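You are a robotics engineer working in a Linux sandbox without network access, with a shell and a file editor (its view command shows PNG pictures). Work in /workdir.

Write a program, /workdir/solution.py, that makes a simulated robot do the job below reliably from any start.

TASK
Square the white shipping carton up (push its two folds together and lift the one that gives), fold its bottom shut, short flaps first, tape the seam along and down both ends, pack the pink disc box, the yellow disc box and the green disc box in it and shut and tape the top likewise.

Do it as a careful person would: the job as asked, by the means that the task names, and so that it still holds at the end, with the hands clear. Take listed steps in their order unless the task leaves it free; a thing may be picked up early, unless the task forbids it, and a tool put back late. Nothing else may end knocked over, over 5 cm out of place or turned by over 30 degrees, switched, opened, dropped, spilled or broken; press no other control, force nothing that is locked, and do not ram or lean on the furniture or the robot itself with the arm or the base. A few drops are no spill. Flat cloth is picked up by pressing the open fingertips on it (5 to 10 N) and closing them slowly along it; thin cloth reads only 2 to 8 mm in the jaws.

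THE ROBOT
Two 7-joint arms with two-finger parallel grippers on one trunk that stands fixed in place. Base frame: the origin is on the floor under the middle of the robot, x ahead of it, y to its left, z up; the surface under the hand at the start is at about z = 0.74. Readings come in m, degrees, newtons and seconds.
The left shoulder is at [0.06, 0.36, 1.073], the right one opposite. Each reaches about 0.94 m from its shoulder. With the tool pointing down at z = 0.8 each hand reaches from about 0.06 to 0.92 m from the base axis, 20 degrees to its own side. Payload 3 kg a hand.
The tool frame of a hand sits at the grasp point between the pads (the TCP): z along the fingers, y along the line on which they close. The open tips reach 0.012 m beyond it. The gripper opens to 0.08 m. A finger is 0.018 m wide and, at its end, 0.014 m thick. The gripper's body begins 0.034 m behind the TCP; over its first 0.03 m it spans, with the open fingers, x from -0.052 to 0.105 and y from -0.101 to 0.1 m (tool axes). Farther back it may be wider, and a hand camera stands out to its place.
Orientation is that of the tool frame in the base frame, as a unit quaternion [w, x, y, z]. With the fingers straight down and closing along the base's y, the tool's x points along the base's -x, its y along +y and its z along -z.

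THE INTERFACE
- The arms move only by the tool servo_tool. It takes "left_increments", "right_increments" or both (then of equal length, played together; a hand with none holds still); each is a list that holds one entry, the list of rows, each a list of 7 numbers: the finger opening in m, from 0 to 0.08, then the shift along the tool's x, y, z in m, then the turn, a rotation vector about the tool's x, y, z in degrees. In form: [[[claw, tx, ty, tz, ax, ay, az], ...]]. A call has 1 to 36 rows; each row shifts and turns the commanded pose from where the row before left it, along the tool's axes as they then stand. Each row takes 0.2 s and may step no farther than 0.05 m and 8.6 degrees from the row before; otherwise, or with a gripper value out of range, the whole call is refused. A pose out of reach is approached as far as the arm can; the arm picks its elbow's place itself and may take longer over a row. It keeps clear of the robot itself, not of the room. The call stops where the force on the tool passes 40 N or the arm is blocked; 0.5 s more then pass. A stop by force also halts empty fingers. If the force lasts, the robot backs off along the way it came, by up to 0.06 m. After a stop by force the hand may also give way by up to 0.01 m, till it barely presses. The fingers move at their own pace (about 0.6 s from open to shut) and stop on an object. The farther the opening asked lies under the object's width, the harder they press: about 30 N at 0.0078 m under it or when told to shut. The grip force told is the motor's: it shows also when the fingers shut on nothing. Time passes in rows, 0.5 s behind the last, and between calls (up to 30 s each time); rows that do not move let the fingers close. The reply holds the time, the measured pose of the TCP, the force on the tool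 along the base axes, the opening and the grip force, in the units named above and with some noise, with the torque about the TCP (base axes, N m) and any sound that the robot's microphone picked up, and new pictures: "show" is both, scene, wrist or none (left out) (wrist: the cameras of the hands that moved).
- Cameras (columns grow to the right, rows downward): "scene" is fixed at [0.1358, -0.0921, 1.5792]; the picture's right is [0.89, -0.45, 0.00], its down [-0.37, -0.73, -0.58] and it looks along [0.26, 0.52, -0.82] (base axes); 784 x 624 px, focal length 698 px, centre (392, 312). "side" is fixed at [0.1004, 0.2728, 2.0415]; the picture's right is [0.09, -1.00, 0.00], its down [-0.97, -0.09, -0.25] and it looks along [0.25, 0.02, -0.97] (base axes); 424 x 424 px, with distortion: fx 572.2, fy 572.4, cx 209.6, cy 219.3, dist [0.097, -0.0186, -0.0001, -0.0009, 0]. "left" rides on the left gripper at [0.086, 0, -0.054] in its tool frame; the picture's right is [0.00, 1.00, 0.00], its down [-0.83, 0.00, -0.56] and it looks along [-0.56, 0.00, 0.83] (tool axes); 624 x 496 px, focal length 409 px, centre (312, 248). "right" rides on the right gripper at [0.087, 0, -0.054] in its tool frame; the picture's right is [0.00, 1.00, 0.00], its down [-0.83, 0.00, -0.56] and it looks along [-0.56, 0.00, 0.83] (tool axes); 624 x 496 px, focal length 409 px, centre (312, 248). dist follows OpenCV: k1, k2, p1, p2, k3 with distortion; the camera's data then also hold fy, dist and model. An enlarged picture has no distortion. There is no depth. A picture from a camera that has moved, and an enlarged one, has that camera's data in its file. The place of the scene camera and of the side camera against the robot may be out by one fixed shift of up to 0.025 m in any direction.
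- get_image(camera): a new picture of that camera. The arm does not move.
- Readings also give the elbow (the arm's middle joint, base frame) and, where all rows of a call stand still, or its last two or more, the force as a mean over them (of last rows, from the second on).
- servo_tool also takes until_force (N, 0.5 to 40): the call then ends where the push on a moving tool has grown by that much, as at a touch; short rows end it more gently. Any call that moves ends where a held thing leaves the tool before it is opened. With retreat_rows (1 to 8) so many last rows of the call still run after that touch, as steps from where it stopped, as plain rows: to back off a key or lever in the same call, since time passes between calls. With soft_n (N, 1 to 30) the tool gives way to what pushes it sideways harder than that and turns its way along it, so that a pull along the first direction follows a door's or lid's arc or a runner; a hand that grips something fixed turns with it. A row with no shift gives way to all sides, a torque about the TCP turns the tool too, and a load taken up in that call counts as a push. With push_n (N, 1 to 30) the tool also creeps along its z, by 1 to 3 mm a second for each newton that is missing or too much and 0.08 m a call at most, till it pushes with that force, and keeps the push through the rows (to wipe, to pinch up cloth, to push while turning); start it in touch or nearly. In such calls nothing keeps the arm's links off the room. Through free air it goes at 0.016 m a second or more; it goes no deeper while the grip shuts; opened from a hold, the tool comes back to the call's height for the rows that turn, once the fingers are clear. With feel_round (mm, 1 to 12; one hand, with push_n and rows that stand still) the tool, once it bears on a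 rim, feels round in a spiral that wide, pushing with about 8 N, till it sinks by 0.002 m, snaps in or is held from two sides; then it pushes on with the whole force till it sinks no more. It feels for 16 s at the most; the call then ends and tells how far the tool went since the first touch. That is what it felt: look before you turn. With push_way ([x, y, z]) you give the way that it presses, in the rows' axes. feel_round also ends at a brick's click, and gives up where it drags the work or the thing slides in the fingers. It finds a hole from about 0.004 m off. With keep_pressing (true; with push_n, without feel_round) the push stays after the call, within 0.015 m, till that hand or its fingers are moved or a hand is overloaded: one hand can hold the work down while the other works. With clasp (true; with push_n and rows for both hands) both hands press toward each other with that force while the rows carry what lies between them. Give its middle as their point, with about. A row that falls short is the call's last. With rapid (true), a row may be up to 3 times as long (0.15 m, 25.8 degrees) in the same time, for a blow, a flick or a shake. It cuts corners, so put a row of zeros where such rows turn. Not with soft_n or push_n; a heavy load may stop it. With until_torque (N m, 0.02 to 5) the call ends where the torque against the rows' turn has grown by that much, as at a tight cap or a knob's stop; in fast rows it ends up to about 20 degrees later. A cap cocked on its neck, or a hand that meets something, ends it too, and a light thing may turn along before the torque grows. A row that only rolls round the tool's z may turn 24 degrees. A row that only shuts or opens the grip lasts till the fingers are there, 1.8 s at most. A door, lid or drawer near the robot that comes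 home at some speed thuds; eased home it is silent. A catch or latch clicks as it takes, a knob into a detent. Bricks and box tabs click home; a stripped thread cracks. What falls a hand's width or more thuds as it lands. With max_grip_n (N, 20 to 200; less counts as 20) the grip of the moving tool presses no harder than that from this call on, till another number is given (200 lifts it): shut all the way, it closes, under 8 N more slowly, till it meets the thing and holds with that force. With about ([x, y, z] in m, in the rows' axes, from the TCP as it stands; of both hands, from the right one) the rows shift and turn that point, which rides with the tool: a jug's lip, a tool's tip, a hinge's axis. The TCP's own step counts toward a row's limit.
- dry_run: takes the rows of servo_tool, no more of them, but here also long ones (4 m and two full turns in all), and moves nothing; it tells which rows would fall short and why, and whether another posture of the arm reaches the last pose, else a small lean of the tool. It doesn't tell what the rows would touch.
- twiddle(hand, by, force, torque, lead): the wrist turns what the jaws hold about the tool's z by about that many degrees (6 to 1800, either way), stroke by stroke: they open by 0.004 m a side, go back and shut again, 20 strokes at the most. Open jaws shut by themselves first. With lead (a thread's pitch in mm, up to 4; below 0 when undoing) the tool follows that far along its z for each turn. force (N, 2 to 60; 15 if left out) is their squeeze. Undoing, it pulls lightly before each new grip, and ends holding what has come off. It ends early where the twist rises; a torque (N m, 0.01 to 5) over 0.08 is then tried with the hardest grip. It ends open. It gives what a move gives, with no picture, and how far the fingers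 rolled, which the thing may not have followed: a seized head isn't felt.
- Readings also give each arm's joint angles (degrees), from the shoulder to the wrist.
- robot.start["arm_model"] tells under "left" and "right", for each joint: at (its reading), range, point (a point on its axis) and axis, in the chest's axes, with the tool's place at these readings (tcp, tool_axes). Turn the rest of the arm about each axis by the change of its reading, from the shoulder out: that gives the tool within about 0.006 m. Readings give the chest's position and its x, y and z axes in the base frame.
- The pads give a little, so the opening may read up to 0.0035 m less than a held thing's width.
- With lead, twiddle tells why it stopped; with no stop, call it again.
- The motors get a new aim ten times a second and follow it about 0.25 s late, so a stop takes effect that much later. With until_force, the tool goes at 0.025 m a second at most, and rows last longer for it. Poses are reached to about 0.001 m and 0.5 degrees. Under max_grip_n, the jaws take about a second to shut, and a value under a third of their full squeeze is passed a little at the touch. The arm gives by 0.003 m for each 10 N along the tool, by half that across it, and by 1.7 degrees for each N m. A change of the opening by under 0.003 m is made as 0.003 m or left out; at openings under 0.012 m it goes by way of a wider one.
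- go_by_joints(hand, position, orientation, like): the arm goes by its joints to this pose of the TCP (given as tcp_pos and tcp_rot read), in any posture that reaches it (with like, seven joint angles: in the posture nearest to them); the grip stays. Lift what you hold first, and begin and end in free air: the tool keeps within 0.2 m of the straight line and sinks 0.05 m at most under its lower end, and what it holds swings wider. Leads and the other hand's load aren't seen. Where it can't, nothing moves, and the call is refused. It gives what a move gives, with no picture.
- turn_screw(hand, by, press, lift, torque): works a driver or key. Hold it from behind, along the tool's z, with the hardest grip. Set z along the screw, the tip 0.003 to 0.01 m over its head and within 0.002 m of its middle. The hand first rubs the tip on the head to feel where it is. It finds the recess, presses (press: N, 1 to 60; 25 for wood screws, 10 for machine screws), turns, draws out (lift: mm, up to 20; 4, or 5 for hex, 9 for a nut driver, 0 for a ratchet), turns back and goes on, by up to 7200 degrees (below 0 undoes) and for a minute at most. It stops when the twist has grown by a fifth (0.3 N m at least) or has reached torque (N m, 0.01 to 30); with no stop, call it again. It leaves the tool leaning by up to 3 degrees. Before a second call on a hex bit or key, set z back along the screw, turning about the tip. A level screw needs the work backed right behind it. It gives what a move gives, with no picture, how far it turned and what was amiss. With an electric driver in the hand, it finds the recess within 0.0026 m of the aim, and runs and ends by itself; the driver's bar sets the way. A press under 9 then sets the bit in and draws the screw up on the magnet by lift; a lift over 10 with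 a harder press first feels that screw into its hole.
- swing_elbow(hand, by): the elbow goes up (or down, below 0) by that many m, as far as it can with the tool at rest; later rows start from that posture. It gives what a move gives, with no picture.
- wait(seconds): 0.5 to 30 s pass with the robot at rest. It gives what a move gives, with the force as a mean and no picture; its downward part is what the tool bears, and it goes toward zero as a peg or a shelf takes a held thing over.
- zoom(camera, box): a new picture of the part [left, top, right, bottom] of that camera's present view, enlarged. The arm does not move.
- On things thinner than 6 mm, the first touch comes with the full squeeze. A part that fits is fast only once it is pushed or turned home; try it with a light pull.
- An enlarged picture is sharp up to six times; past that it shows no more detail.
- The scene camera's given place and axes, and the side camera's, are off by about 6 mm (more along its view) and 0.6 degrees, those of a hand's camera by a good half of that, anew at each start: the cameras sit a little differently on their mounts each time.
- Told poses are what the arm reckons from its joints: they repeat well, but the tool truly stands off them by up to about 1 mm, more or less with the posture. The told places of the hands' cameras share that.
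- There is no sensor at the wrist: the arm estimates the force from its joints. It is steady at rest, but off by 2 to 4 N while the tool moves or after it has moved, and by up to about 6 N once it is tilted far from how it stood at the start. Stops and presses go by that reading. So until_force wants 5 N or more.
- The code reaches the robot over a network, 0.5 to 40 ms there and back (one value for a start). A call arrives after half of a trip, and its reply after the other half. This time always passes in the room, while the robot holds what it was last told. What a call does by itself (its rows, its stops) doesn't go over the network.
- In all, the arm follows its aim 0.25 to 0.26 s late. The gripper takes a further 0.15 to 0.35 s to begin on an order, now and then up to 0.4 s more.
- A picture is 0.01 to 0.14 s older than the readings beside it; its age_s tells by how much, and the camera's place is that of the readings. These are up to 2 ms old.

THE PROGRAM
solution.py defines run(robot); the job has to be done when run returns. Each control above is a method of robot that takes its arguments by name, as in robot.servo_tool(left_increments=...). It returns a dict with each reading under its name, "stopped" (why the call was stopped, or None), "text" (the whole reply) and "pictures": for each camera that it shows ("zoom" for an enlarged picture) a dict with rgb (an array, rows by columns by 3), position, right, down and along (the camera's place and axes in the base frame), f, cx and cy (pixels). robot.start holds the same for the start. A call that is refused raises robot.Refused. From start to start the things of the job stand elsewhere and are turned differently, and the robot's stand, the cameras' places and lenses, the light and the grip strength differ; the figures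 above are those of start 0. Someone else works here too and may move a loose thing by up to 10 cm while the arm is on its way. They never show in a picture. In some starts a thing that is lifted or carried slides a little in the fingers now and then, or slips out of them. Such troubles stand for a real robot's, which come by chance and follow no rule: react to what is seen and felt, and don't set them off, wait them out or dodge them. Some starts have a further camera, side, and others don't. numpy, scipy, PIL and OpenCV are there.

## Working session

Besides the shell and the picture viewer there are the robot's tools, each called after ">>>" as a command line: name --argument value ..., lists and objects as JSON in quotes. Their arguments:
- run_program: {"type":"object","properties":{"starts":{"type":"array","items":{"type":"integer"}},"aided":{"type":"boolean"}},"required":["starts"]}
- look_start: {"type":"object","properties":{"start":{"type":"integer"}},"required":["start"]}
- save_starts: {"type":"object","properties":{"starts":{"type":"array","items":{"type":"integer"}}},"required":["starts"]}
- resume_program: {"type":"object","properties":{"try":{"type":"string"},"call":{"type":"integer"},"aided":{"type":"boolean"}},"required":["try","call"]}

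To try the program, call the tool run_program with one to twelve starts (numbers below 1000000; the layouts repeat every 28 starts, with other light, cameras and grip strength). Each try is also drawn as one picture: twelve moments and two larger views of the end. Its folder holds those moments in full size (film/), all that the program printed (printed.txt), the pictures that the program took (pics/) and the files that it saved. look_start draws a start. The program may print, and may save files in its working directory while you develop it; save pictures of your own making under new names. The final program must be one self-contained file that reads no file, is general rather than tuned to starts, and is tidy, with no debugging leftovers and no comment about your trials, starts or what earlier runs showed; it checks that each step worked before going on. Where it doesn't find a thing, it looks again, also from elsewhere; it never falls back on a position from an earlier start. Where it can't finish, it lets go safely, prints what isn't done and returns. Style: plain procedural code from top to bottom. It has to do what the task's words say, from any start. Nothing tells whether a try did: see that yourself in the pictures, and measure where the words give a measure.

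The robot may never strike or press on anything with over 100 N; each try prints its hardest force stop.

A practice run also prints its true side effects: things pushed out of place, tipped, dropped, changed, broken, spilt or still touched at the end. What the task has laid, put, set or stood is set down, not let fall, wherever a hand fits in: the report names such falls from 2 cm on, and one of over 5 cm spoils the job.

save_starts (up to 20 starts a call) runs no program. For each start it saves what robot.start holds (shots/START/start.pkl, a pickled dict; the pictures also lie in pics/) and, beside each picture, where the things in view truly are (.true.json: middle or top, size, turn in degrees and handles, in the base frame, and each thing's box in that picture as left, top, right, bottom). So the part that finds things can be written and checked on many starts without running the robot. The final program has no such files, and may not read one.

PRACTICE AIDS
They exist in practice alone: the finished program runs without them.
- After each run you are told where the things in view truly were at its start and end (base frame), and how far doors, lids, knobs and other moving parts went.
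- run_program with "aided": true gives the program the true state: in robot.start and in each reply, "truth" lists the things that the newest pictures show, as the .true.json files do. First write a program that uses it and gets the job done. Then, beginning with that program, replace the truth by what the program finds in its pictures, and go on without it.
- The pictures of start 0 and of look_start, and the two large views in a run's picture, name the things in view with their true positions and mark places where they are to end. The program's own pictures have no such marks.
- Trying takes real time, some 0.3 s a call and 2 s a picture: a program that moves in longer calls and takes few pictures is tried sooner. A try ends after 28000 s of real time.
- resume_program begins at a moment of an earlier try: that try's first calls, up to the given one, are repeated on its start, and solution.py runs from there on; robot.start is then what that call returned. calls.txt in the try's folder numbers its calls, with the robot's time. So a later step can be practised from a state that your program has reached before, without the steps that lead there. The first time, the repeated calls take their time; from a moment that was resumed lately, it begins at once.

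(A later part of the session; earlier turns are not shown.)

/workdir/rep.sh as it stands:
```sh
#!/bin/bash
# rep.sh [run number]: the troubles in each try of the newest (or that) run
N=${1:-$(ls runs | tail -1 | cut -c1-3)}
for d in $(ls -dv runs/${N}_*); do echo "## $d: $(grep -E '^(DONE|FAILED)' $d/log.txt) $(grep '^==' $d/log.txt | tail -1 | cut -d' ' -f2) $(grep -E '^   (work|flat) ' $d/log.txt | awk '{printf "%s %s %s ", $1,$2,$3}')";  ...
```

```bash
cd /workdir && ./rep.sh 111 200 14; cut -c1-170 v/sim_b.txt
```

```text
## runs/111_start89: DONE t=1112 17 work 524,128,0 0.1+0.3 flat 530,173,5 1.1+1.1 
   shift green 530,582,58 530,562,73 askew 15
## runs/111_start90: DONE t=1120 17 work 538,130,0 0.3+0.2 flat 490,151,15 2.0+1.0 
     ?? t=622.1 left drift from 23,4,-5,137,24,37,-92 to -16,17,27,140,19,23,-98 not 17,15,-5,139,36,27,-111
   shift green 475,499,14 475,479,44 askew 30
## runs/111_start91: DONE t=1082 17 work 509,78,0 0.3+0.3 flat 479,108,10 1.2+0.9 
   shift green 445,504,14 445,464,14 askew 89
## runs/111_start92: FAILED pack the green box 13 work 628,-269,-12 8.0+1.7 flat 575,-330,-25 1.4+2.2 work 628,-269,-12 8.0+1.7 flat 575,-330,-25 1.4+2.2 
SNAG bring the flat carton within reach: the right arm has no posture for the next move.
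[snag] t=46.0 | L p=494,48,1282 e=0,0,0 F=0,0,1 q=24,-10,8,101,8,79,-35 | R p=760,-165,1096 e=0,0,1 F=-2,0,0 q=5,41,17,54,-8,90,39
   shift pink 758,-83,-21 758,-63,23 askew 44
   shift yellow 875,-200,94 815,-360,124 askew -30
SNAG pack the green box: the right arm has no posture for the next move.
[snag] t=862.8 | L p=494,48,1282 e=0,1,0 F=-1,-2,-1 q=10,-10,21,101,10,80,-37 | R p=760,-166,1096 e=0,-1,1 F=-2,0,-1 q=5,42,17,54,-7,91,39
SNAG It has not worked to pack the green box.
[snag] t=894.8 | L p=494,47,1282 e=0,0,0 F=-1,-2,-1 q=10,-10,21,101,10,80,-37 | R p=761,-164,1094 e=0,1,-1 F=-2,0,1 q=4,42,20,54,-10,90,40
[snag] t=924.6 | L p=493,46,1282 e=-1,-1,0 F=1,-1,-1 q=9,-10,22,101,10,80,-37 | R p=761,-165,1096 e=0,-1,1 F=-2,-1,0 q=1,42,25,54,-13,90,41
[snag] t=953.3 | L p=493,48,1283 e=0,1,1 F=-1,-1,-1 q=8,-11,22,101,10,80,-38 | R p=760,-163,1095 e=0,1,0 F=-2,0,1 q=0,43,27,54,-14,91,41
[snag] t=983.4 | L p=494,47,1282 e=0,-1,0 F=0,0,-2 q=8,-10,23,101,11,80,-37 | R p=760,-163,1095 e=0,1,0 F=-3,-1,1 q=-3,44,32,55,-17,91,43
## runs/111_start93: DONE t=1160 17 work 520,134,0 0.2+0.3 flat 535,200,5 2.7+2.1 
   shift pink 487,358,-14 447,478,31 askew 0
     ?? t=261.1 right drift from 7,68,64,47,-20,117,-124 to 17,66,55,29,-14,128,-125 not 27,68,55,9,-15,139,-124
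     !! t=261.1 right hand : row 2 (row 2: the arm is stretched; short by 0.017 m and 0.0 degrees)
   shift yellow 608,517,26 608,497,56 askew 30
## runs/111_start94: FAILED pack the yellow box 12 work 587,101,0 0.7+0.3 flat 524,134,5 1.8+1.7 
   shift yellow 519,247,124 539,227,139 askew 0
     !! t=86.8 heard: thud, thud
   shift pink 528,449,156 528,429,141 askew -15
SNAG pack the yellow box: the yellow is not found.
[snag] t=714.3 | L p=390,383,1281 e=-1,1,-1 F=1,0,0 q=-10,-42,0,128,10,90,-65 | R p=552,-212,1096 e=0,-1,0 F=0,2,0 q=10,-4,6,118,2,71,16
SNAG It has not worked to pack the yellow box.
[snag] t=745.8 | L p=391,383,1282 e=1,1,0 F=0,0,0 q=-12,-42,1,127,11,90,-66 | R p=551,-211,1094 e=-1,0,-1 F=1,1,1 q=8,-4,8,118,2,71,16
[snag] t=776.6 | L p=390,383,1282 e=-1,1,1 F=1,0,0 q=-14,-42,2,127,12,91,-67 | R p=553,-211,1095 e=1,0,0 F=-1,0,1 q=5,-3,11,118,3,71,15
[snag] t=807.8 | L p=390,382,1282 e=0,0,0 F=0,0,-1 q=-16,-42,3,127,12,91,-67 | R p=552,-211,1096 e=0,0,1 F=1,1,0 q=3,-3,13,117,2,72,15
[snag] t=842.6 | L p=391,384,1282 e=1,1,0 F=2,2,-1 q=-18,-42,4,127,14,91,-69 | R p=552,-211,1095 e=-1,0,0 F=0,0,1 q=1,-4,15,118,3,72,15
## runs/111_start95: FAILED square the carton up 2 work 541,119,0 0.2+0.2 flat 649,239,0 2.7+1.0 
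   shift green 679,365,43 679,385,43 askew 0
     !! t=112.5 stopped in row 16 (left hand):  40 N 
SNAG square the carton up: a move was stopped: stopped in row 16 (left hand):  40 N 
[snag] t=112.5 | L p=649,426,827 e=0,0,0 F=0,-1,0 q=-2,29,-4,118,4,34,81 | R p=644,44,827 e=0,0,0 F=1,0,-2 q=33,46,2,87,-2,47,-54
SNAG It has not worked to square the carton up.
     !! t=149.6 stopped in row 17 (left hand):  44 N 
SNAG square the carton up: a move was stopped: stopped in row 17 (left hand):  44 N 
[snag] t=149.6 | L p=655,425,826 e=0,0,0 F=2,-1,3 q=0,29,-6,118,6,31,79 | R p=646,42,806 e=0,0,0 F=2,0,-2 q=33,48,2,86,-2,46,-54
     !! t=188.4 stopped in row 16 (left hand):  40 N 
[snag] t=188.4 | L p=655,425,826 e=0,0,0 F=-1,-2,4 q=-1,29,-5,118,5,32,80 | R p=645,42,813 e=0,0,0 F=3,-1,-3 q=33,47,2,87,-2,46,-54
     !! t=226.1 stopped in row 17 (left hand):  54 N 
SNAG square the carton up: a move was stopped: stopped in row 17 (left hand):  54 N 
[snag] t=226.1 | L p=657,424,826 e=0,0,0 F=0,0,5 q=0,30,-6,118,6,31,78 | R p=645,41,807 e=0,0,0 F=2,-1,-2 q=32,48,2,87,-3,45,-53
     !! t=263.6 stopped in row 16 (left hand):  40 N 
## runs/111_start96: DONE t=1077 17 work 554,101,0 0.2+0.1 flat 527,149,10 1.8+1.0 
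   shift pink 537,451,178 537,411,178 askew 89
## runs/111_start97: DONE t=1307 17 work 524,82,0 0.3+0.2 flat 515,73,0 0.9+0.9 
   shift yellow 510,473,34 510,473,64 askew 30
     !! t=1048.2 stopped in row 36 (right hand): the held thing left the tool
SNAG tape the top: a move was stopped: stopped in row 36 (right hand): the held thing left the tool
[snag] t=1048.2 | L p=553,128,912 e=0,1,-1 F=1,0,-1 q=9,12,10,132,64,40,-123 | R p=603,-153,1061 e=0,0,0 F=1,-1,-1 g=0.0 q=0,20,4,103,56,92,29
   shift gun 720,73,280 690,-245,250
   shift gun 717,68,278 690,-245,248
SNAG put the tape gun back: the tape gun is not where it was.
[snag] t=1152.3 | L p=600,67,1098 e=0,0,0 F=0,1,0 q=-22,24,59,95,-17,78,40 | R p=704,-264,883 e=0,-1,1 F=0,0,1 q=25,31,-19,107,32,42,94
     !! t=1202.9 stopped in row 16 (right hand): the held thing left the tool
SNAG put the tape gun back: a move was stopped: stopped in row 16 (right hand): the held thing left the tool
[snag] t=1202.9 | L p=326,364,1282 e=-1,0,0 F=0,1,0 q=-20,-54,6,133,15,97,-69 | R p=685,-259,1116 e=0,0,0 F=-2,-1,1 g=17.5 q=20,0,-10,122,-23,27,34
   shift gun 780,-148,284 570,-215,284
## runs/111_start98: DONE t=1125 17 work 555,130,-6 0.3+0.5 flat 609,211,-10 1.4+1.4 
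     !! t=180.1 right hand : row 3 (row 3: the arm is stretched; short by 0.017 m and 0.0 degrees)
   shift yellow 598,513,195 598,453,195 askew -90
## runs/111_start99: FAILED put the tape gun back. 17 work 524,84,0 0.3+0.2 flat 470,105,5 0.6+1.1 
     !! t=664.3 stopped in row 6 (left hand): the held thing left the tool
SNAG pack the yellow box: a move was stopped: stopped in row 6 (left hand): the held thing left the tool
[snag] t=664.3 | L p=541,371,891 e=0,0,0 F=-1,0,0 g=18.2 q=-11,7,10,141,-2,33,-178 | R p=327,-199,1281 e=0,-2,-1 F=1,1,0 q=-5,-52,17,131,22,92,-46
SNAG It has not worked to pack the yellow box.
     !! t=1050.0 heard: thud
     !! t=1050.0 stopped in row 7 (right hand): the held thing left the tool
SNAG put the tape gun back: the tape gun is not found.
[snag] t=1093.1 | L p=328,364,1282 e=1,-1,0 F=-1,0,0 q=-26,-54,9,132,18,98,-73 | R p=453,-210,1095 e=0,0,0 F=2,2,0 q=6,-20,13,135,6,71,16
[snag] t=1117.7 | L p=327,366,1282 e=0,1,0 F=1,-1,-2 q=-35,-55,13,132,22,101,-78 | R p=453,-210,1094 e=0,0,-1 F=0,0,1 q=6,-20,12,135,7,71,16
[snag] t=1141.9 | L p=327,364,1282 e=0,-1,0 F=-1,1,0 q=-44,-57,16,131,26,103,-84 | R p=453,-210,1095 e=0,0,0 F=1,2,1 q=6,-20,12,135,6,71,16
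[snag] t=1166.0 | L p=327,365,1282 e=0,0,0 F=0,-1,1 q=-53,-59,20,131,29,107,-89 | R p=453,-211,1094 e=0,0,-1 F=2,0,1 q=7,-20,12,135,6,71,15
[snag] t=1192.7 | L p=327,366,1282 e=0,1,0 F=1,-1,1 q=-61,-62,22,130,32,110,-94 | R p=453,-211,1095 e=0,0,0 F=2,2,0 q=7,-20,12,135,6,71,16
## runs/111_start100: FAILED put the tape gun back. 17 work 551,101,0 0.3+0.1 flat 524,59,0 0.1+0.9 
     !! t=441.1 stopped in row 24 (right hand): the held thing left the tool
SNAG tape the bottom: a move was stopped: stopped in row 24 (right hand): the held thing left the tool
[snag] t=441.1 | L p=568,157,982 e=0,-1,0 F=-1,-2,1 q=-3,4,18,132,56,46,-114 | R p=680,-61,1146 e=0,0,0 F=-1,2,-1 g=0.0 q=-19,31,34,99,89,83,47
   shift gun 706,100,279 774,-241,279
   shift gun 732,102,238 684,-151,268
   shift pink 677,458,160 677,458,115 askew -30
   shift green 633,347,15 633,367,15 askew 0
     !! t=1139.0 stopped in row 24 (right hand): the held thing left the tool
SNAG tape the top: a move was stopped: stopped in row 24 (right hand): the held thing left the tool
[snag] t=1139.0 | L p=575,146,912 e=0,0,-2 F=1,-3,2 q=2,15,14,129,59,42,-122 | R p=669,-73,1076 e=0,0,0 F=0,0,-2 g=0.0 q=-9,31,19,106,96,87,39
   shift gun 788,17,66 627,-329,156
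   shift gun 793,38,66 627,-329,156
   shift gun 794,37,67 627,-329,157
     !! t=1278.8 stopped in row 14 (right hand):  40 N 
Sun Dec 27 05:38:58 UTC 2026
 0 ok 88s | W 429,138,0 0.7+3.5 F 435,195,15 4.4+4.0 R43 R25 | 
 1 ok 52s | W 541,98,0 0.3+0.1 F 559,94,-15 0.7+1.1 R33 R25 | 
 2 ok 59s | W 559,104,0 0.4+0.2 F 621,168,-15 2.6+1.2 pink 604,334,118 R24 R25 | 
 3 ok 66s | [0]SNAG elbow 6,-70,-13,165,-12,85,3 [0]SNAG elbow 6,-70,-13,165,-12,85,3 [0]SNAG elbow 6,-70,-13,165,-12,85,3 W 494,51,0 0.6+0.7 F 445,91,5 1.2+1.3 R24 R25 p
 4 ok 49s | W 528,126,0 0.1+0.2 F 570,180,-10 1.1+1.1 R43 R25 | 
 5 ok 67s | W 512,109,0 0.0+0.3 F 445,98,5 1.2+1.4 R24 R25 green 529,583,-122 | 
 6 ok 51s | W 511,118,6 0.1+0.5 F 483,160,15 1.5+1.0 R24 R25 | 
 7 ok 64s | W 505,75,0 0.2+0.4 F 475,105,10 0.5+0.9 R24 R25 green 446,505,14 | 
 8 ok 124s | W 628,-254,-12 7.3+1.7 F 565,-327,-25 1.5+1.6 green 912,-94,-53 R24 R45 pink 757,-81,158 yellow 874,-200,93 green 852,-94,-53 | 
 9 ok 97s | W 533,147,0 0.2+0.3 F 635,225,-20 3.1+1.8 green 692,419,119 R33 R25 pink 486,357,166 yellow 608,516,-154 | 
10 ok 65s | W 588,102,0 0.7+0.4 F 525,135,5 1.9+1.8 yellow 520,247,-56 R24 R25 pink 528,449,-24 | 
11 ok 65s | W 559,115,0 0.3+0.2 F 664,223,0 2.6+1.1 green 679,365,43 R24 R25 yellow 470,312,47 | 3:wall=2
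12 ok 53s | W 546,102,0 0.1+0.1 F 519,136,10 1.3+0.9 R24 R25 pink 534,450,178 | 
13 ok 63s | W 530,84,0 0.3+0.1 F 470,75,5 1.0+1.0 R24 R25 yellow 510,474,35 | 
14 ok 62s | W 562,111,0 0.3+0.2 F 614,196,-10 2.2+1.5 R33 R25 yellow 597,514,-165 | 3:rmiss=3
15 ok 52s | W 527,83,0 0.3+0.1 F 440,92,5 0.6+1.3 R24 R25 | 
16 ok 71s | W 537,99,0 0.3+0.1 F 525,60,0 0.1+0.9 R24 R25 pink 677,457,-19 | 11:wall=3
17 ok 76s | W 509,90,0 0.1+0.3 F 675,166,10 2.1+1.0 R24 R25 pink 474,536,153 yellow 683,506,26 | 11:wall=3
18 ok 50s | W 533,89,0 0.1+0.1 F 477,84,1 -0.9+1.1 R24 R25 | 
19 ok 511s | W 532,141,0 0.1+0.3 F 468,176,10 1.9+5.1 pink 423,410,-77 R33 R25 | 
20 ok 521s | W 502,124,0 0.2+0.5 F 640,235,10 4.3+1.0 pink 623,484,180 yellow 600,391,64 R24 R25 | 
21 ok 108s | W 525,102,0 0.1+0.2 F 397,57,0 1.7+1.6 R24 R25 | 0:wall=0
22 ok 73s | W 525,88,0 0.2+0.2 F 539,125,-5 0.5+1.1 R33 R25 | 6:rlim2=-4 12:wall=3
23 ok 317s | W 559,97,0 0.4+0.1 F 532,54,0 0.4+0.9 R24 R25 pink 558,343,23 yellow 670,312,-9 | 
24 ok 215s | W 552,97,0 0.3+0.1 F 494,55,0 0.8+0.9 R24 R25 | 
25 ok 376s | W 638,-265,-6 6.5+1.8 F 655,-273,-10 1.5+2.1 yellow 766,-110,147 green 906,-153,-31 R43 R45 pink 811,-24,73 yellow 726,-90,147 green 806,-153,-31 | 1:rrank=1
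26 ok 119s | W 528,106,0 0.1+0.2 F 585,160,-15 1.3+1.1 R43 R25 | 
27 ok 128s | W 487,95,0 0.2+0.8 F 475,110,5 0.9+1.3 R24 R25 | 
```

```bash
cd /workdir && ls && wc -l src/*.py && cat b.sh fin.sh rep.sh
```

```text
__pycache__
b.sh
bx.sh
ed.py
fin.sh
geo.py
gv.py
kin.py
lay.py
mk.sh
mkcache.py
mont.py
off.py
old
ortho.py
pics
rep.sh
runs
shots
show.sh
sim.py
solution.py
src
start0
t1.py
t10.py
t11.py
t12.py
t13.py
t14.py
t15.py
t16.py
t17.py
t18.py
t19.py
t2.py
t20.py
t21.py
t22.py
t23.py
t24.py
t25.py
t26.py
t27.py
t28.py
t29.py
t3.py
t30.py
t31.py
t32.py
t33.py
t34.py
t4.py
t5.py
t6.py
t7.py
t8.py
t9.py
v
vis.py
     1 src/_r.py
   503 src/core.py
   113 src/dev.py
   129 src/find.py
     6 src/head.py
   564 src/job.py
   228 src/paths.py
   309 src/room.py
   342 src/see.py
    31 src/truth.py
    19 src/x1.py
     5 src/x2.py
  2250 total
#!/bin/bash
# b.sh [folder step] [last]: builds solution.py, for a fresh or a resumed run
if [ -n "$2" ]; then echo "RESUME=('$1',$2); LAST=${3:-99}" > src/_r.py; grep "^== $2 " runs/$1/log.txt; else echo "RESUME=None; LAST=${1:-99}" > src/_r.py; fi
./mk.sh src/see.py src/paths.py src/room.py src/find.py src/job.py src/_r.py src/x1.py
#!/bin/bash
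# builds the final, self-contained solution.py
cat src/head.py src/core.py src/see.py src/paths.py src/room.py src/find.py src/job.py | grep -v '  # dev$' > solution.py; python3 -m py_compile solution.py && cp solution.py v/final.py
#!/bin/bash
# rep.sh [run number]: the troubles in each try of the newest (or that) run
N=${1:-$(ls runs | tail -1 | cut -c1-3)}
for d in $(ls -dv runs/${N}_*); do echo "## $d: $(grep -E '^(DONE|FAILED)' $d/log.txt) $(grep '^==' $d/log.txt | tail -1 | cut -d' ' -f2) $(grep -E '^   (work|flat) ' $d/log.txt | awk '{printf "%s %s %s ", $1,$2,$3}')"; grep -E "SNAG|!!|\?\?|shift|snag\]" $d/log.txt | grep -v "heard: snap" | sed -e 's/Trouble while trying to //; s/(the readings are from after the stop)//; s/the force on the tool passed its limit at//; s/out of reach, approached as far as the arm can//; s/; the command.*//' | awk '!s[$0]++' | cut -c1-${2:-190} | head -${3:-6}; done; date
```

```bash
cd /workdir && cat src/room.py
```

```text
# ---------------------------------------------------------------- room on the table

def lattice(*ranges):
    return np.stack(np.meshgrid(*ranges, indexing='ij'), -1).reshape(-1, len(ranges))


def outline(half_x, half_y, *heights):
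    points = lattice(*(np.linspace(-half, half, 2 + int(half / 0.008)) for half in (half_x, half_y)), heights)
    return points[(np.abs(points[:, 0]) == half_x) | (np.abs(points[:, 1]) == half_y)]


def slab(half_x, half_y, height):
    return lattice(*(np.linspace(-half, half, 2 + int(half / 0.012)) for half in (half_x, half_y)), [height])


HAND_BODY = np.vstack([outline(0.021, 0.102, -0.034, -0.09), lattice([-0.052], [-0.022, 0.022], [-0.045, -0.08]),
                       lattice([0.075, 0.111], [-0.019, 0.019], [-0.05, -0.085]),
                       [0.055 * heading(a) - back * Z for a in range(0, 360, 45) for back in (0.15, 0.22, 0.29)]])
GUN_BODY = (np.array([HUB[:2] + 0.0545 * heading(a)[:2] for a in range(0, 360, 20)] + [(0.153, -0.05), (0.14, -0.063), (-0.153, -0.018)]))
GUN_BODY = (np.array([(x, y, z) for x, y in GUN_BODY for z in (0, 0.058)]) - GRIP[0]) @ GRIP[1]
GUN_OUTLINE = outline(0.153, 0.055, 0.03)
# Blocks that hold each thing: middle and half sizes in its own axes, and how far it leans back.
BULK = {name: [((half[2] - 0.004) * Z, half, 0)] for name, half in BOXES.items()}
BULK['tape gun'] = [((0.0375, 0.0095, 0), (0.051, 0.051, 0.058), 0), ((-0.087, -0.018, 0), (0.067, 0.012, 0.046), 0),
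                    ((0.115, -0.035, 0), (0.04, 0.028, 0.058), 0)]
BULK['fallen tape gun'] = [(middle * MIRROR, half, lean) for middle, half, lean in BULK['tape gun']]
BULK['leaflet'] = [((0.0445, 0, -0.0227), (0.05, 0.21, 0.297), 27)]
BULK['wall'] = [((0, 1.012, 0), (2, 1, 2), 0)]
BULK['flat carton'] = [((0, 0, 0), (0.12, 0.17, 0.012), 0)]
BULK['standing sleeve'] = [((0, 0, 0), (LENGTH, WIDTH, 0.215), 0)]
BULK['standing carton'] = [((0, 0, 0), (LENGTH, WIDTH, 0.17), 0)]
SPREAD_FLAPS = (0, 0, 0.125), (LENGTH, WIDTH + 0.062, 0.018), 0


def hand_points(*poses, holding=np.zeros((0, 3))):
    points = []
    for place, axes, opening in poses:
        fingers = [(x, y * (opening / 2 + thick), z) for x in (-0.009, 0.009) for y in (-1, 1)
                   for thick, z in ((0, 0.012), (0.014, 0.012), (0.02, -0.012), (0.025, -0.034))]
        points.append(place + np.vstack([fingers, HAND_BODY, holding]) @ axes.T)
    return np.vstack(points)


def room(points, names):
    """How near the points (the last axis but one) come to these things; below 0 if they reach into one."""
    least = np.full(points.shape[:-2], 1.0)
    for name in names:
        pose = S['at'][name]
        for middle, half, lean in BULK[name] + [SPREAD_FLAPS] * int(min(pose[6:], default=0) < -20):
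            beyond = np.abs((points - placed(np.array(middle), pose)) @ (rot(Z, pose[2]) @ rot(Y, lean))) - half
            least = np.minimum(least, (np.linalg.norm(np.maximum(beyond, 0), axis=-1) + np.minimum(beyond.max(-1), 0)).min(-1))
    return least


def spread_over(points, poses):
    """Points that belong to the pose (0, 0, 0), at each of these poses."""
    turns = Rotation.from_rotvec(poses[:, 2:3] * Z, degrees=True).as_matrix()
    return points @ turns.transpose(0, 2, 1) + (poses * (1, 1, 0))[:, None]


def room_at(points, poses, names):
    return np.concatenate([room(spread_over(points, poses[k:k + 100]), names) for k in range(0, len(poses), 100)])


def crowding(points, poses, moving=np.inf):
    """Grows where the points, put at the poses, come near the things on the table. A box costs no more than moving it."""
    points = points[np.unique(np.round(points / 0.008), axis=0, return_index=True)[1]]
    cost = 0
    S['gaps'] = []  # dev
    for name, height in [(colour, 0.11) for colour in COLOURS] + [('tape gun', 0.11), ('leaflet', 0.3)]:
        gap = room_at(points[points[:, 2] < TABLE + height], poses, [name])
        S['gaps'].append(gap)  # dev
        cost = cost + np.minimum(5 * shortfall(gap, 0.025) + 0.5 * shortfall(gap, 0.06), moving if name in COLOURS else np.inf)
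    return cost


def overhang(points, poses):
    return 8 * shortfall(((spread_over(points, poses) - S['corner']) @ S['inward']).min(1), 0.025)


def least_strain(options):
    least = 20
    for option in options:
        least = min(least, strain(*option)) if least > 0.3 else least
    return least


def cheapest(poses, costs, paths):
    """The pose at which its cost and the strain of the moves there add up to the least. Each move is a choice of (hand, path).
    A pose that strains the arms tells against those near it."""
    feared, totals = np.zeros(len(poses)), {}
    while len(totals) < (40 if min(totals.values(), default=20) < 12 else 200):
        k = np.argmin(costs + feared)
        if k in totals:
            break
        load = 0
        for options in paths(poses[k]):
            load += least_strain(options) if load < 20 else 0
        totals[k] = costs[k] + load
        feared = np.maximum(feared, min(load, 4) * (1 - np.linalg.norm((poses - poses[k]) / (0.06, 0.06, 20), axis=1)))
        feared[k] = max(feared[k], load)
    best = min(totals, key=totals.get)
    S['dbg'] = '%.1f+%.1f n=%d gaps %s' % (costs[best], totals[best] - costs[best], len(totals), I([g[best] * 1e3 for g in S['gaps']]))  # dev
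    S['dbg'] += ' ' + ','.join('%.1f' % least_strain(p) for p in paths(poses[best]))  # dev
    if totals[best] - costs[best] >= 20:
        raise Snag('there is no place on the table where the hands can do this')
    return poses[best]


def table_poses(step, turns):
    ahead, left, turn = lattice(np.arange(0.06, 0.36, step), np.arange(-0.6, -0.28, step), turns).T
    places = S['corner'] + np.outer(ahead, S['inward']) + np.outer(left, np.cross(Z, S['inward']))
    return np.column_stack([places[:, :2], turn])


def work_sweep(pose):
    """Points of all that comes near the table while the carton that stands at a pose is worked on."""
    points = [hand_points(*taping_path(pose, packed), holding=GUN_BODY) for packed in (False, True)]
    return np.vstack(points + [hand_points(*sum(tipping_paths(pose, lying_place(pose), -0.025), [])), hand_points(*short_flap_path(pose, True, 1, 100)[::4]),
                               hand_points(*sum(long_flap_paths(pose, True), [])), placed(slab(0.15, WIDTH + 0.01, 0.04), pose)])


def flat_sweep(flat):
    return np.vstack([hand_points(*sum(fold_paths(flat, OPENING + EASING, (12, 9, 0.02, 0.03)), [])), placed(slab(0.12, 0.17, 0.01), flat)])


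def standing_moves(lying, place, shut):
    """The ways to stand a carton up that lies a little less handily than at this pose."""
    lying = np.r_[lying[:3] + (-0.01, 0.01, -4), lying[3:]]
    return [(hand, path[:-1:3] + path[-1:]) for hand, path in standing_paths(lying, place, shut)]


def choose_work_place():
    """Where the carton is to stand: on the table, with room for the hands and the gun, and within easy reach."""
    poses = table_poses(0.018, np.arange(-30, 31, 6))
    costs = 60 * ((poses[:, :2] - 0.52 * heading(13 - if_far(13))[:2]) ** 2).sum(1) + ((poses[:, 2] - 2 + if_far(20)) / 25) ** 2
    costs += crowding(work_sweep(np.zeros(3)), poses, 1.5) + overhang(outline(0.08, 0.06, 0), poses)
    costs += np.minimum(overhang(outline(LENGTH, WIDTH, 0), poses), 3 - if_far(2))

    def paths(pose):
        near, far = pose + (-0.012, 0, -3), pose + (0.005, 0, 5)
        (keeping, second, _), holding = long_flap_paths(near, True), holding_path(far, False)
        tipping = tipping_outline(near, lying_place(pose))
        folding = short_flap_path(far, False, 1, 105)
        moves = [('right', taping_path(near, True)), ('right', taping_path(far, True)), ('right', tipping[1]), ('left', tipping[0]),
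                 ('left', holding_path(near, True)), ('left', holding), ('left', spreading_paths(far)[0][:1]),
                 (S['lead'], keeping + second[::9]), (S['lead'], folding[::12])]
        return [[option] for option in moves] + [standing_moves(opened(lying_place(pose)), pose, True)]
    return cheapest(poses, costs, paths)


def opened(pose, skew=0, short=0, long=0):
    return np.r_[pose[:3], skew, short, short, long, long]


def lying_pose(flat):
    """Where the carton that is squared up from this flat pose comes to lie."""
    return opened(np.r_[placed(0.048 * Y, flat)[:2], flat[2]], 16)


def choose_flat_place(flat, work):
    """Where the flat carton is to lie, so that the hands get at its folds and can take it on to the work place."""
    poses = np.vstack([flat, table_poses(0.015, np.arange(-35, 26, 5))])
    costs = crowding(flat_sweep(np.zeros(3)), poses, 1.2) + overhang(outline(0.05, 0.15, 0), poses)
    costs += 40 * ((poses[:, :2] - work[:2]) ** 2).sum(1) + (wrap(poses[:, 2] - work[2]) / 28) ** 2 + (wrap(poses[:, 2] - flat[2]) / 90) ** 2
    costs[0] -= 1

    def paths(pose):
        folding = fold_paths(pose + (0.008, 0.008, 0), OPENING + EASING, (30, 30, 1, 1))
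        return [standing_moves(lying_pose(pose), work, False)] + [[option] for option in zip(HANDS, folding)]
    return cheapest(poses, costs, paths)


def drag_route(start, goal):
    """The flat carton's poses on its way, by the place where it has the most room to turn."""
    turn, vias = wrap(goal[2] - start[2]), (start[:2] + goal[:2]) / 2 + lattice(*[np.arange(-0.15, 0.16, 0.025)] * 2)
    routes = np.array([[start, (*via, start[2] + first * turn), (*via, start[2] + second * turn), (*goal[:2], start[2] + turn)]
                       for via in vias for first, second in ((0.5, 0.5), (0, 0.5), (0.5, 1), (0, 1))])
    poses = np.concatenate([routes[:, :-1] + share * np.diff(routes, axis=1) for share in (0.25, 0.5, 0.75, 1)], 1)
    costs = crowding(placed(outline(0.12, 0.17, 0.01), np.zeros(3)), poses.reshape(-1, 3)) + overhang(outline(0.04, 0.04, 0), poses.reshape(-1, 3))
    costs = costs.reshape(len(routes), -1)
    lengths = np.linalg.norm(np.diff(routes[..., :2], axis=1), axis=2).sum(1)
    return list(routes[np.argmin(costs.max(1) + costs.mean(1) + 8 * lengths)])


def other_things(name):
    return [other for other in S['at'] if other in BULK and other != name]


def beyond_reach(poses):
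    """How much farther off they are than the lead hand reaches when it points straight down."""
    return np.maximum(np.linalg.norm(to_shoulder(S['lead'], poses), axis=-1) - 0.775, 0)


def hand_room(name, grasp):
    """How near the hand comes to other things on its way down to a box."""
    way = [grasp, backed(grasp, PEEK / 2)] + [raised(backed(grasp, PEEK), by) for by in (0, 0.025, 0.05, 0.08)]
    return room(hand_points(*way), other_things(name))


def wanted_grasps(name, box):
    """The grasps by which a standing box is packed or a lying one is stood up, each with the box's pose as the hand faces it."""
    grasp, ways = (box_grasp, (0, 180)) if name in COLOURS else (edge_grasp, (0, 90, 180, 270))
    return [(box + (0, 0, way), grasp(box + (0, 0, way))) for way in ways]


def easy_grasps(name, box):
    return [(facing, grasp) for facing, grasp in wanted_grasps(name, box)
            if hand_room(name, grasp) > 0.012 and strain(S['lead'], [grasp]) < 12]


def sliding_holds(name):
    """The holds by which a box can be slid and that the hand has room for, the squarest first.
    Each comes after the pose that the box takes in it, as jaws that shut askew turn it."""
    box, leans = S['at'][name], np.arange(-45, 46, 15)
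    if name in COLOURS:
        holds = [((abs(askew) + abs(lean)) / 15 + (off != 0.012) / 2, box + askew * Z, box_grasp(box + way * Z, askew, off, lean))
                 for way, askew, off, lean in lattice((0, 180), (0, -15, 15, -30, 30, -44, 44), (-0.012, 0, 0.012), leans)]
        holds += [(2.5 + abs(lean) / 15, box, box_grasp(box, across, 0, lean)) for across, lean in lattice((90, 270), np.arange(-60, 61, 15))]
    else:
        holds = [(lean / 15, box, top_press(box, askew, lean)) for askew, lean in lattice(np.arange(0, 360, 30), (0, 25, 40))]
    holds = [(cost + 3 * shortfall(gap, 0.02), at, hold) for cost, at, hold in holds for gap in [hand_room(name, hold)] if gap > 0.008]
    return ((at, hold) for _, at, hold in sorted(holds, key=lambda entry: entry[0]) if strain(S['lead'], [backed(hold, PEEK), hold]) < 12)


def grasp_room(name, poses, others, turn=0):
    """The room for the best of the wanted grasps, if a box were at each of these poses."""
    return np.max([room_at(hand_points(grasp), poses, others) for _, grasp in wanted_grasps(name, turn * Z)], 0)


def free_places(name, box, hold, kept_clear):
    """Where a box that is held so can be slid to, out of the way of the points. Those at which it is easy to grasp come first."""
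    half, others = BOXES[name], other_things(name)
    poses = box + lattice(*[np.arange(-0.16, 0.17, 0.02)] * 2, np.arange(-75, 76, 15))
    body = placed(outline(half[0], half[1] + 0.005, 0.01, 2 * half[2]), np.zeros(3))
    hand = (hand_points(hold) - placed(0 * Z, box)) @ rot(Z, box[2]) + TABLE * Z
    costs = 6 * np.linalg.norm(poses[:, :2] - box[:2], axis=1) + np.abs(poses[:, 2] - box[2]) / 90 + overhang(body, poses)
    costs += 4 * shortfall(cKDTree(kept_clear).query(spread_over(body, poses))[0].min(1), 0.04)
    costs += 2 * shortfall(room_at(body, poses, others), 0.035) + 3 * (beyond_reach(poses) > 0) + 30 * beyond_reach(poses)
    costs += 4 * shortfall(grasp_room(name, poses, others), 0.03)
    order, awkward = np.argsort(costs)[:300], []
    for k in order:
        gaps = room_at(np.vstack([body, hand]), box + np.linspace(0, 1, 8)[:, None] * (poses[k] - box), others)
        if gaps.min() > min(gaps[0], 0.008) - 0.003:
            if costs[k] < costs[order[0]] + 1.5 and easy_grasps(name, poses[k]):
                yield poses[k]
            else:
                awkward.append(poses[k])
    yield from awkward


def is_cramped(path):
    """The right wrist would come too near its own shoulder."""
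    return min(np.linalg.norm(to_shoulder('right', backed(pose, 0.25)[0])) for pose in path) < 0.34


def returning_paths(name, gun):
    """The ways for the right hand to take the gun from this pose back to its place or, if it has to be turned over, near it."""
    place, grasp, others = S['gun place'], gun_grasp(gun), other_things(name)
    paths = [[grasp, above('right', grasp), carried_along(above('right', grasp), gun, place)]]
    if 'fallen' in name:
        places = [np.r_[placed(by * X, place)[:2], place[2]] for by in (0, 0.04, 0.08)]
        paths = [turning_path(gun, at, side) for at in places for side in (1, -1) if room(placed(GUN_OUTLINE, at), others) > -0.02]
    return [path for path in paths if room(hand_points(gun_peek(name, gun, path[0]), *path), others) > 0.008
            and not is_cramped(path) and strain('right', path) < 10]


def handier_place(name):
    """A pose near its own place that the gun can be dragged to, and from which it can be taken."""
    gun, place = S['at'][name], S['gun place']
    poses = np.r_[place[:2], gun[2]] + lattice(*[np.arange(-0.12, 0.13, 0.03)] * 2, np.arange(-90, 91, 30))
    body = placed(GUN_OUTLINE, np.zeros(3))
    costs = 12 * np.linalg.norm(poses[:, :2] - place[:2], axis=1) + np.abs(poses[:, 2] - gun[2]) / 45
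    costs += sum(3 * shortfall(room_at(body, gun + share * (poses - gun), other_things(name)), 0.03) for share in (0.3, 0.6, 1))
    costs += overhang(outline(0.09, 0.05, 0), poses)
    for pose in poses[np.argsort(costs)[:120]]:
        if all(returning_paths(name, pose + off * X) for off in (-0.015, 0.015)):
            return pose
    raise Snag('the tape gun lies where it cannot be taken')


def dragging_paths(name, goal):
    """The ways for the right hand to drag the gun to a goal, those with the most room and the least lean first."""
    gun, found = S['at'][name], []
    for askew, lean, off in lattice(np.arange(0, 360, 15), (0, 25, -25, 40), (0, -0.028, 0.028)):
        press = gun_press(gun, askew, lean, off)
        path = [press, carried_along(press, gun, goal)]
        gap = room(hand_points(*path, *(raised(pose, by) for pose in path for by in (0.05, 0.1))), other_things(name))
        if gap > 0.008 and (askew % 45 == 0 or gap < 0.03):
            found.append((abs(lean) / 25 + 40 * abs(off) + 3 * shortfall(gap, 0.03), path))
    return [path for _, path in sorted(found, key=lambda entry: entry[0])][:24]


def righting_paths(name):
    """The ways to stand a lying box up that the hand has room for, each with the pose at which the box ends."""
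    others, found = other_things(name), []
    release = hand_points(righting_path(0 * Z, 0 * Z)[-1][:2] + (0.08,))
    for box, _ in easy_grasps(name, S['at'][name]):
        places = box + lattice(*[np.arange(-0.16, 0.17, 0.04)] * 2, np.arange(-90, 91, 30))
        costs = 4 * np.linalg.norm(places[:, :2] - box[:2], axis=1) + np.abs(places[:, 2] - box[2]) / 120
        costs += overhang(outline(0.06, 0.06, 0), places) + 6 * shortfall(room_at(release, places, others), 0.03)
        costs += 2 * shortfall(grasp_room(COLOURS[0], places, others, 90), 0.04)
        for k in np.argsort(costs)[:60:6]:
            path = righting_path(box, places[k])
            if room(hand_points(*path[1:], holding=lattice((-0.04, 0.04), (-0.038, 0.038), (0, 0.05))), others) > 0.012:
                found.append((costs[k], places[k] + (0, 0, 90), path))
    return [entry[1:] for entry in sorted(found, key=lambda entry: entry[0])]
```

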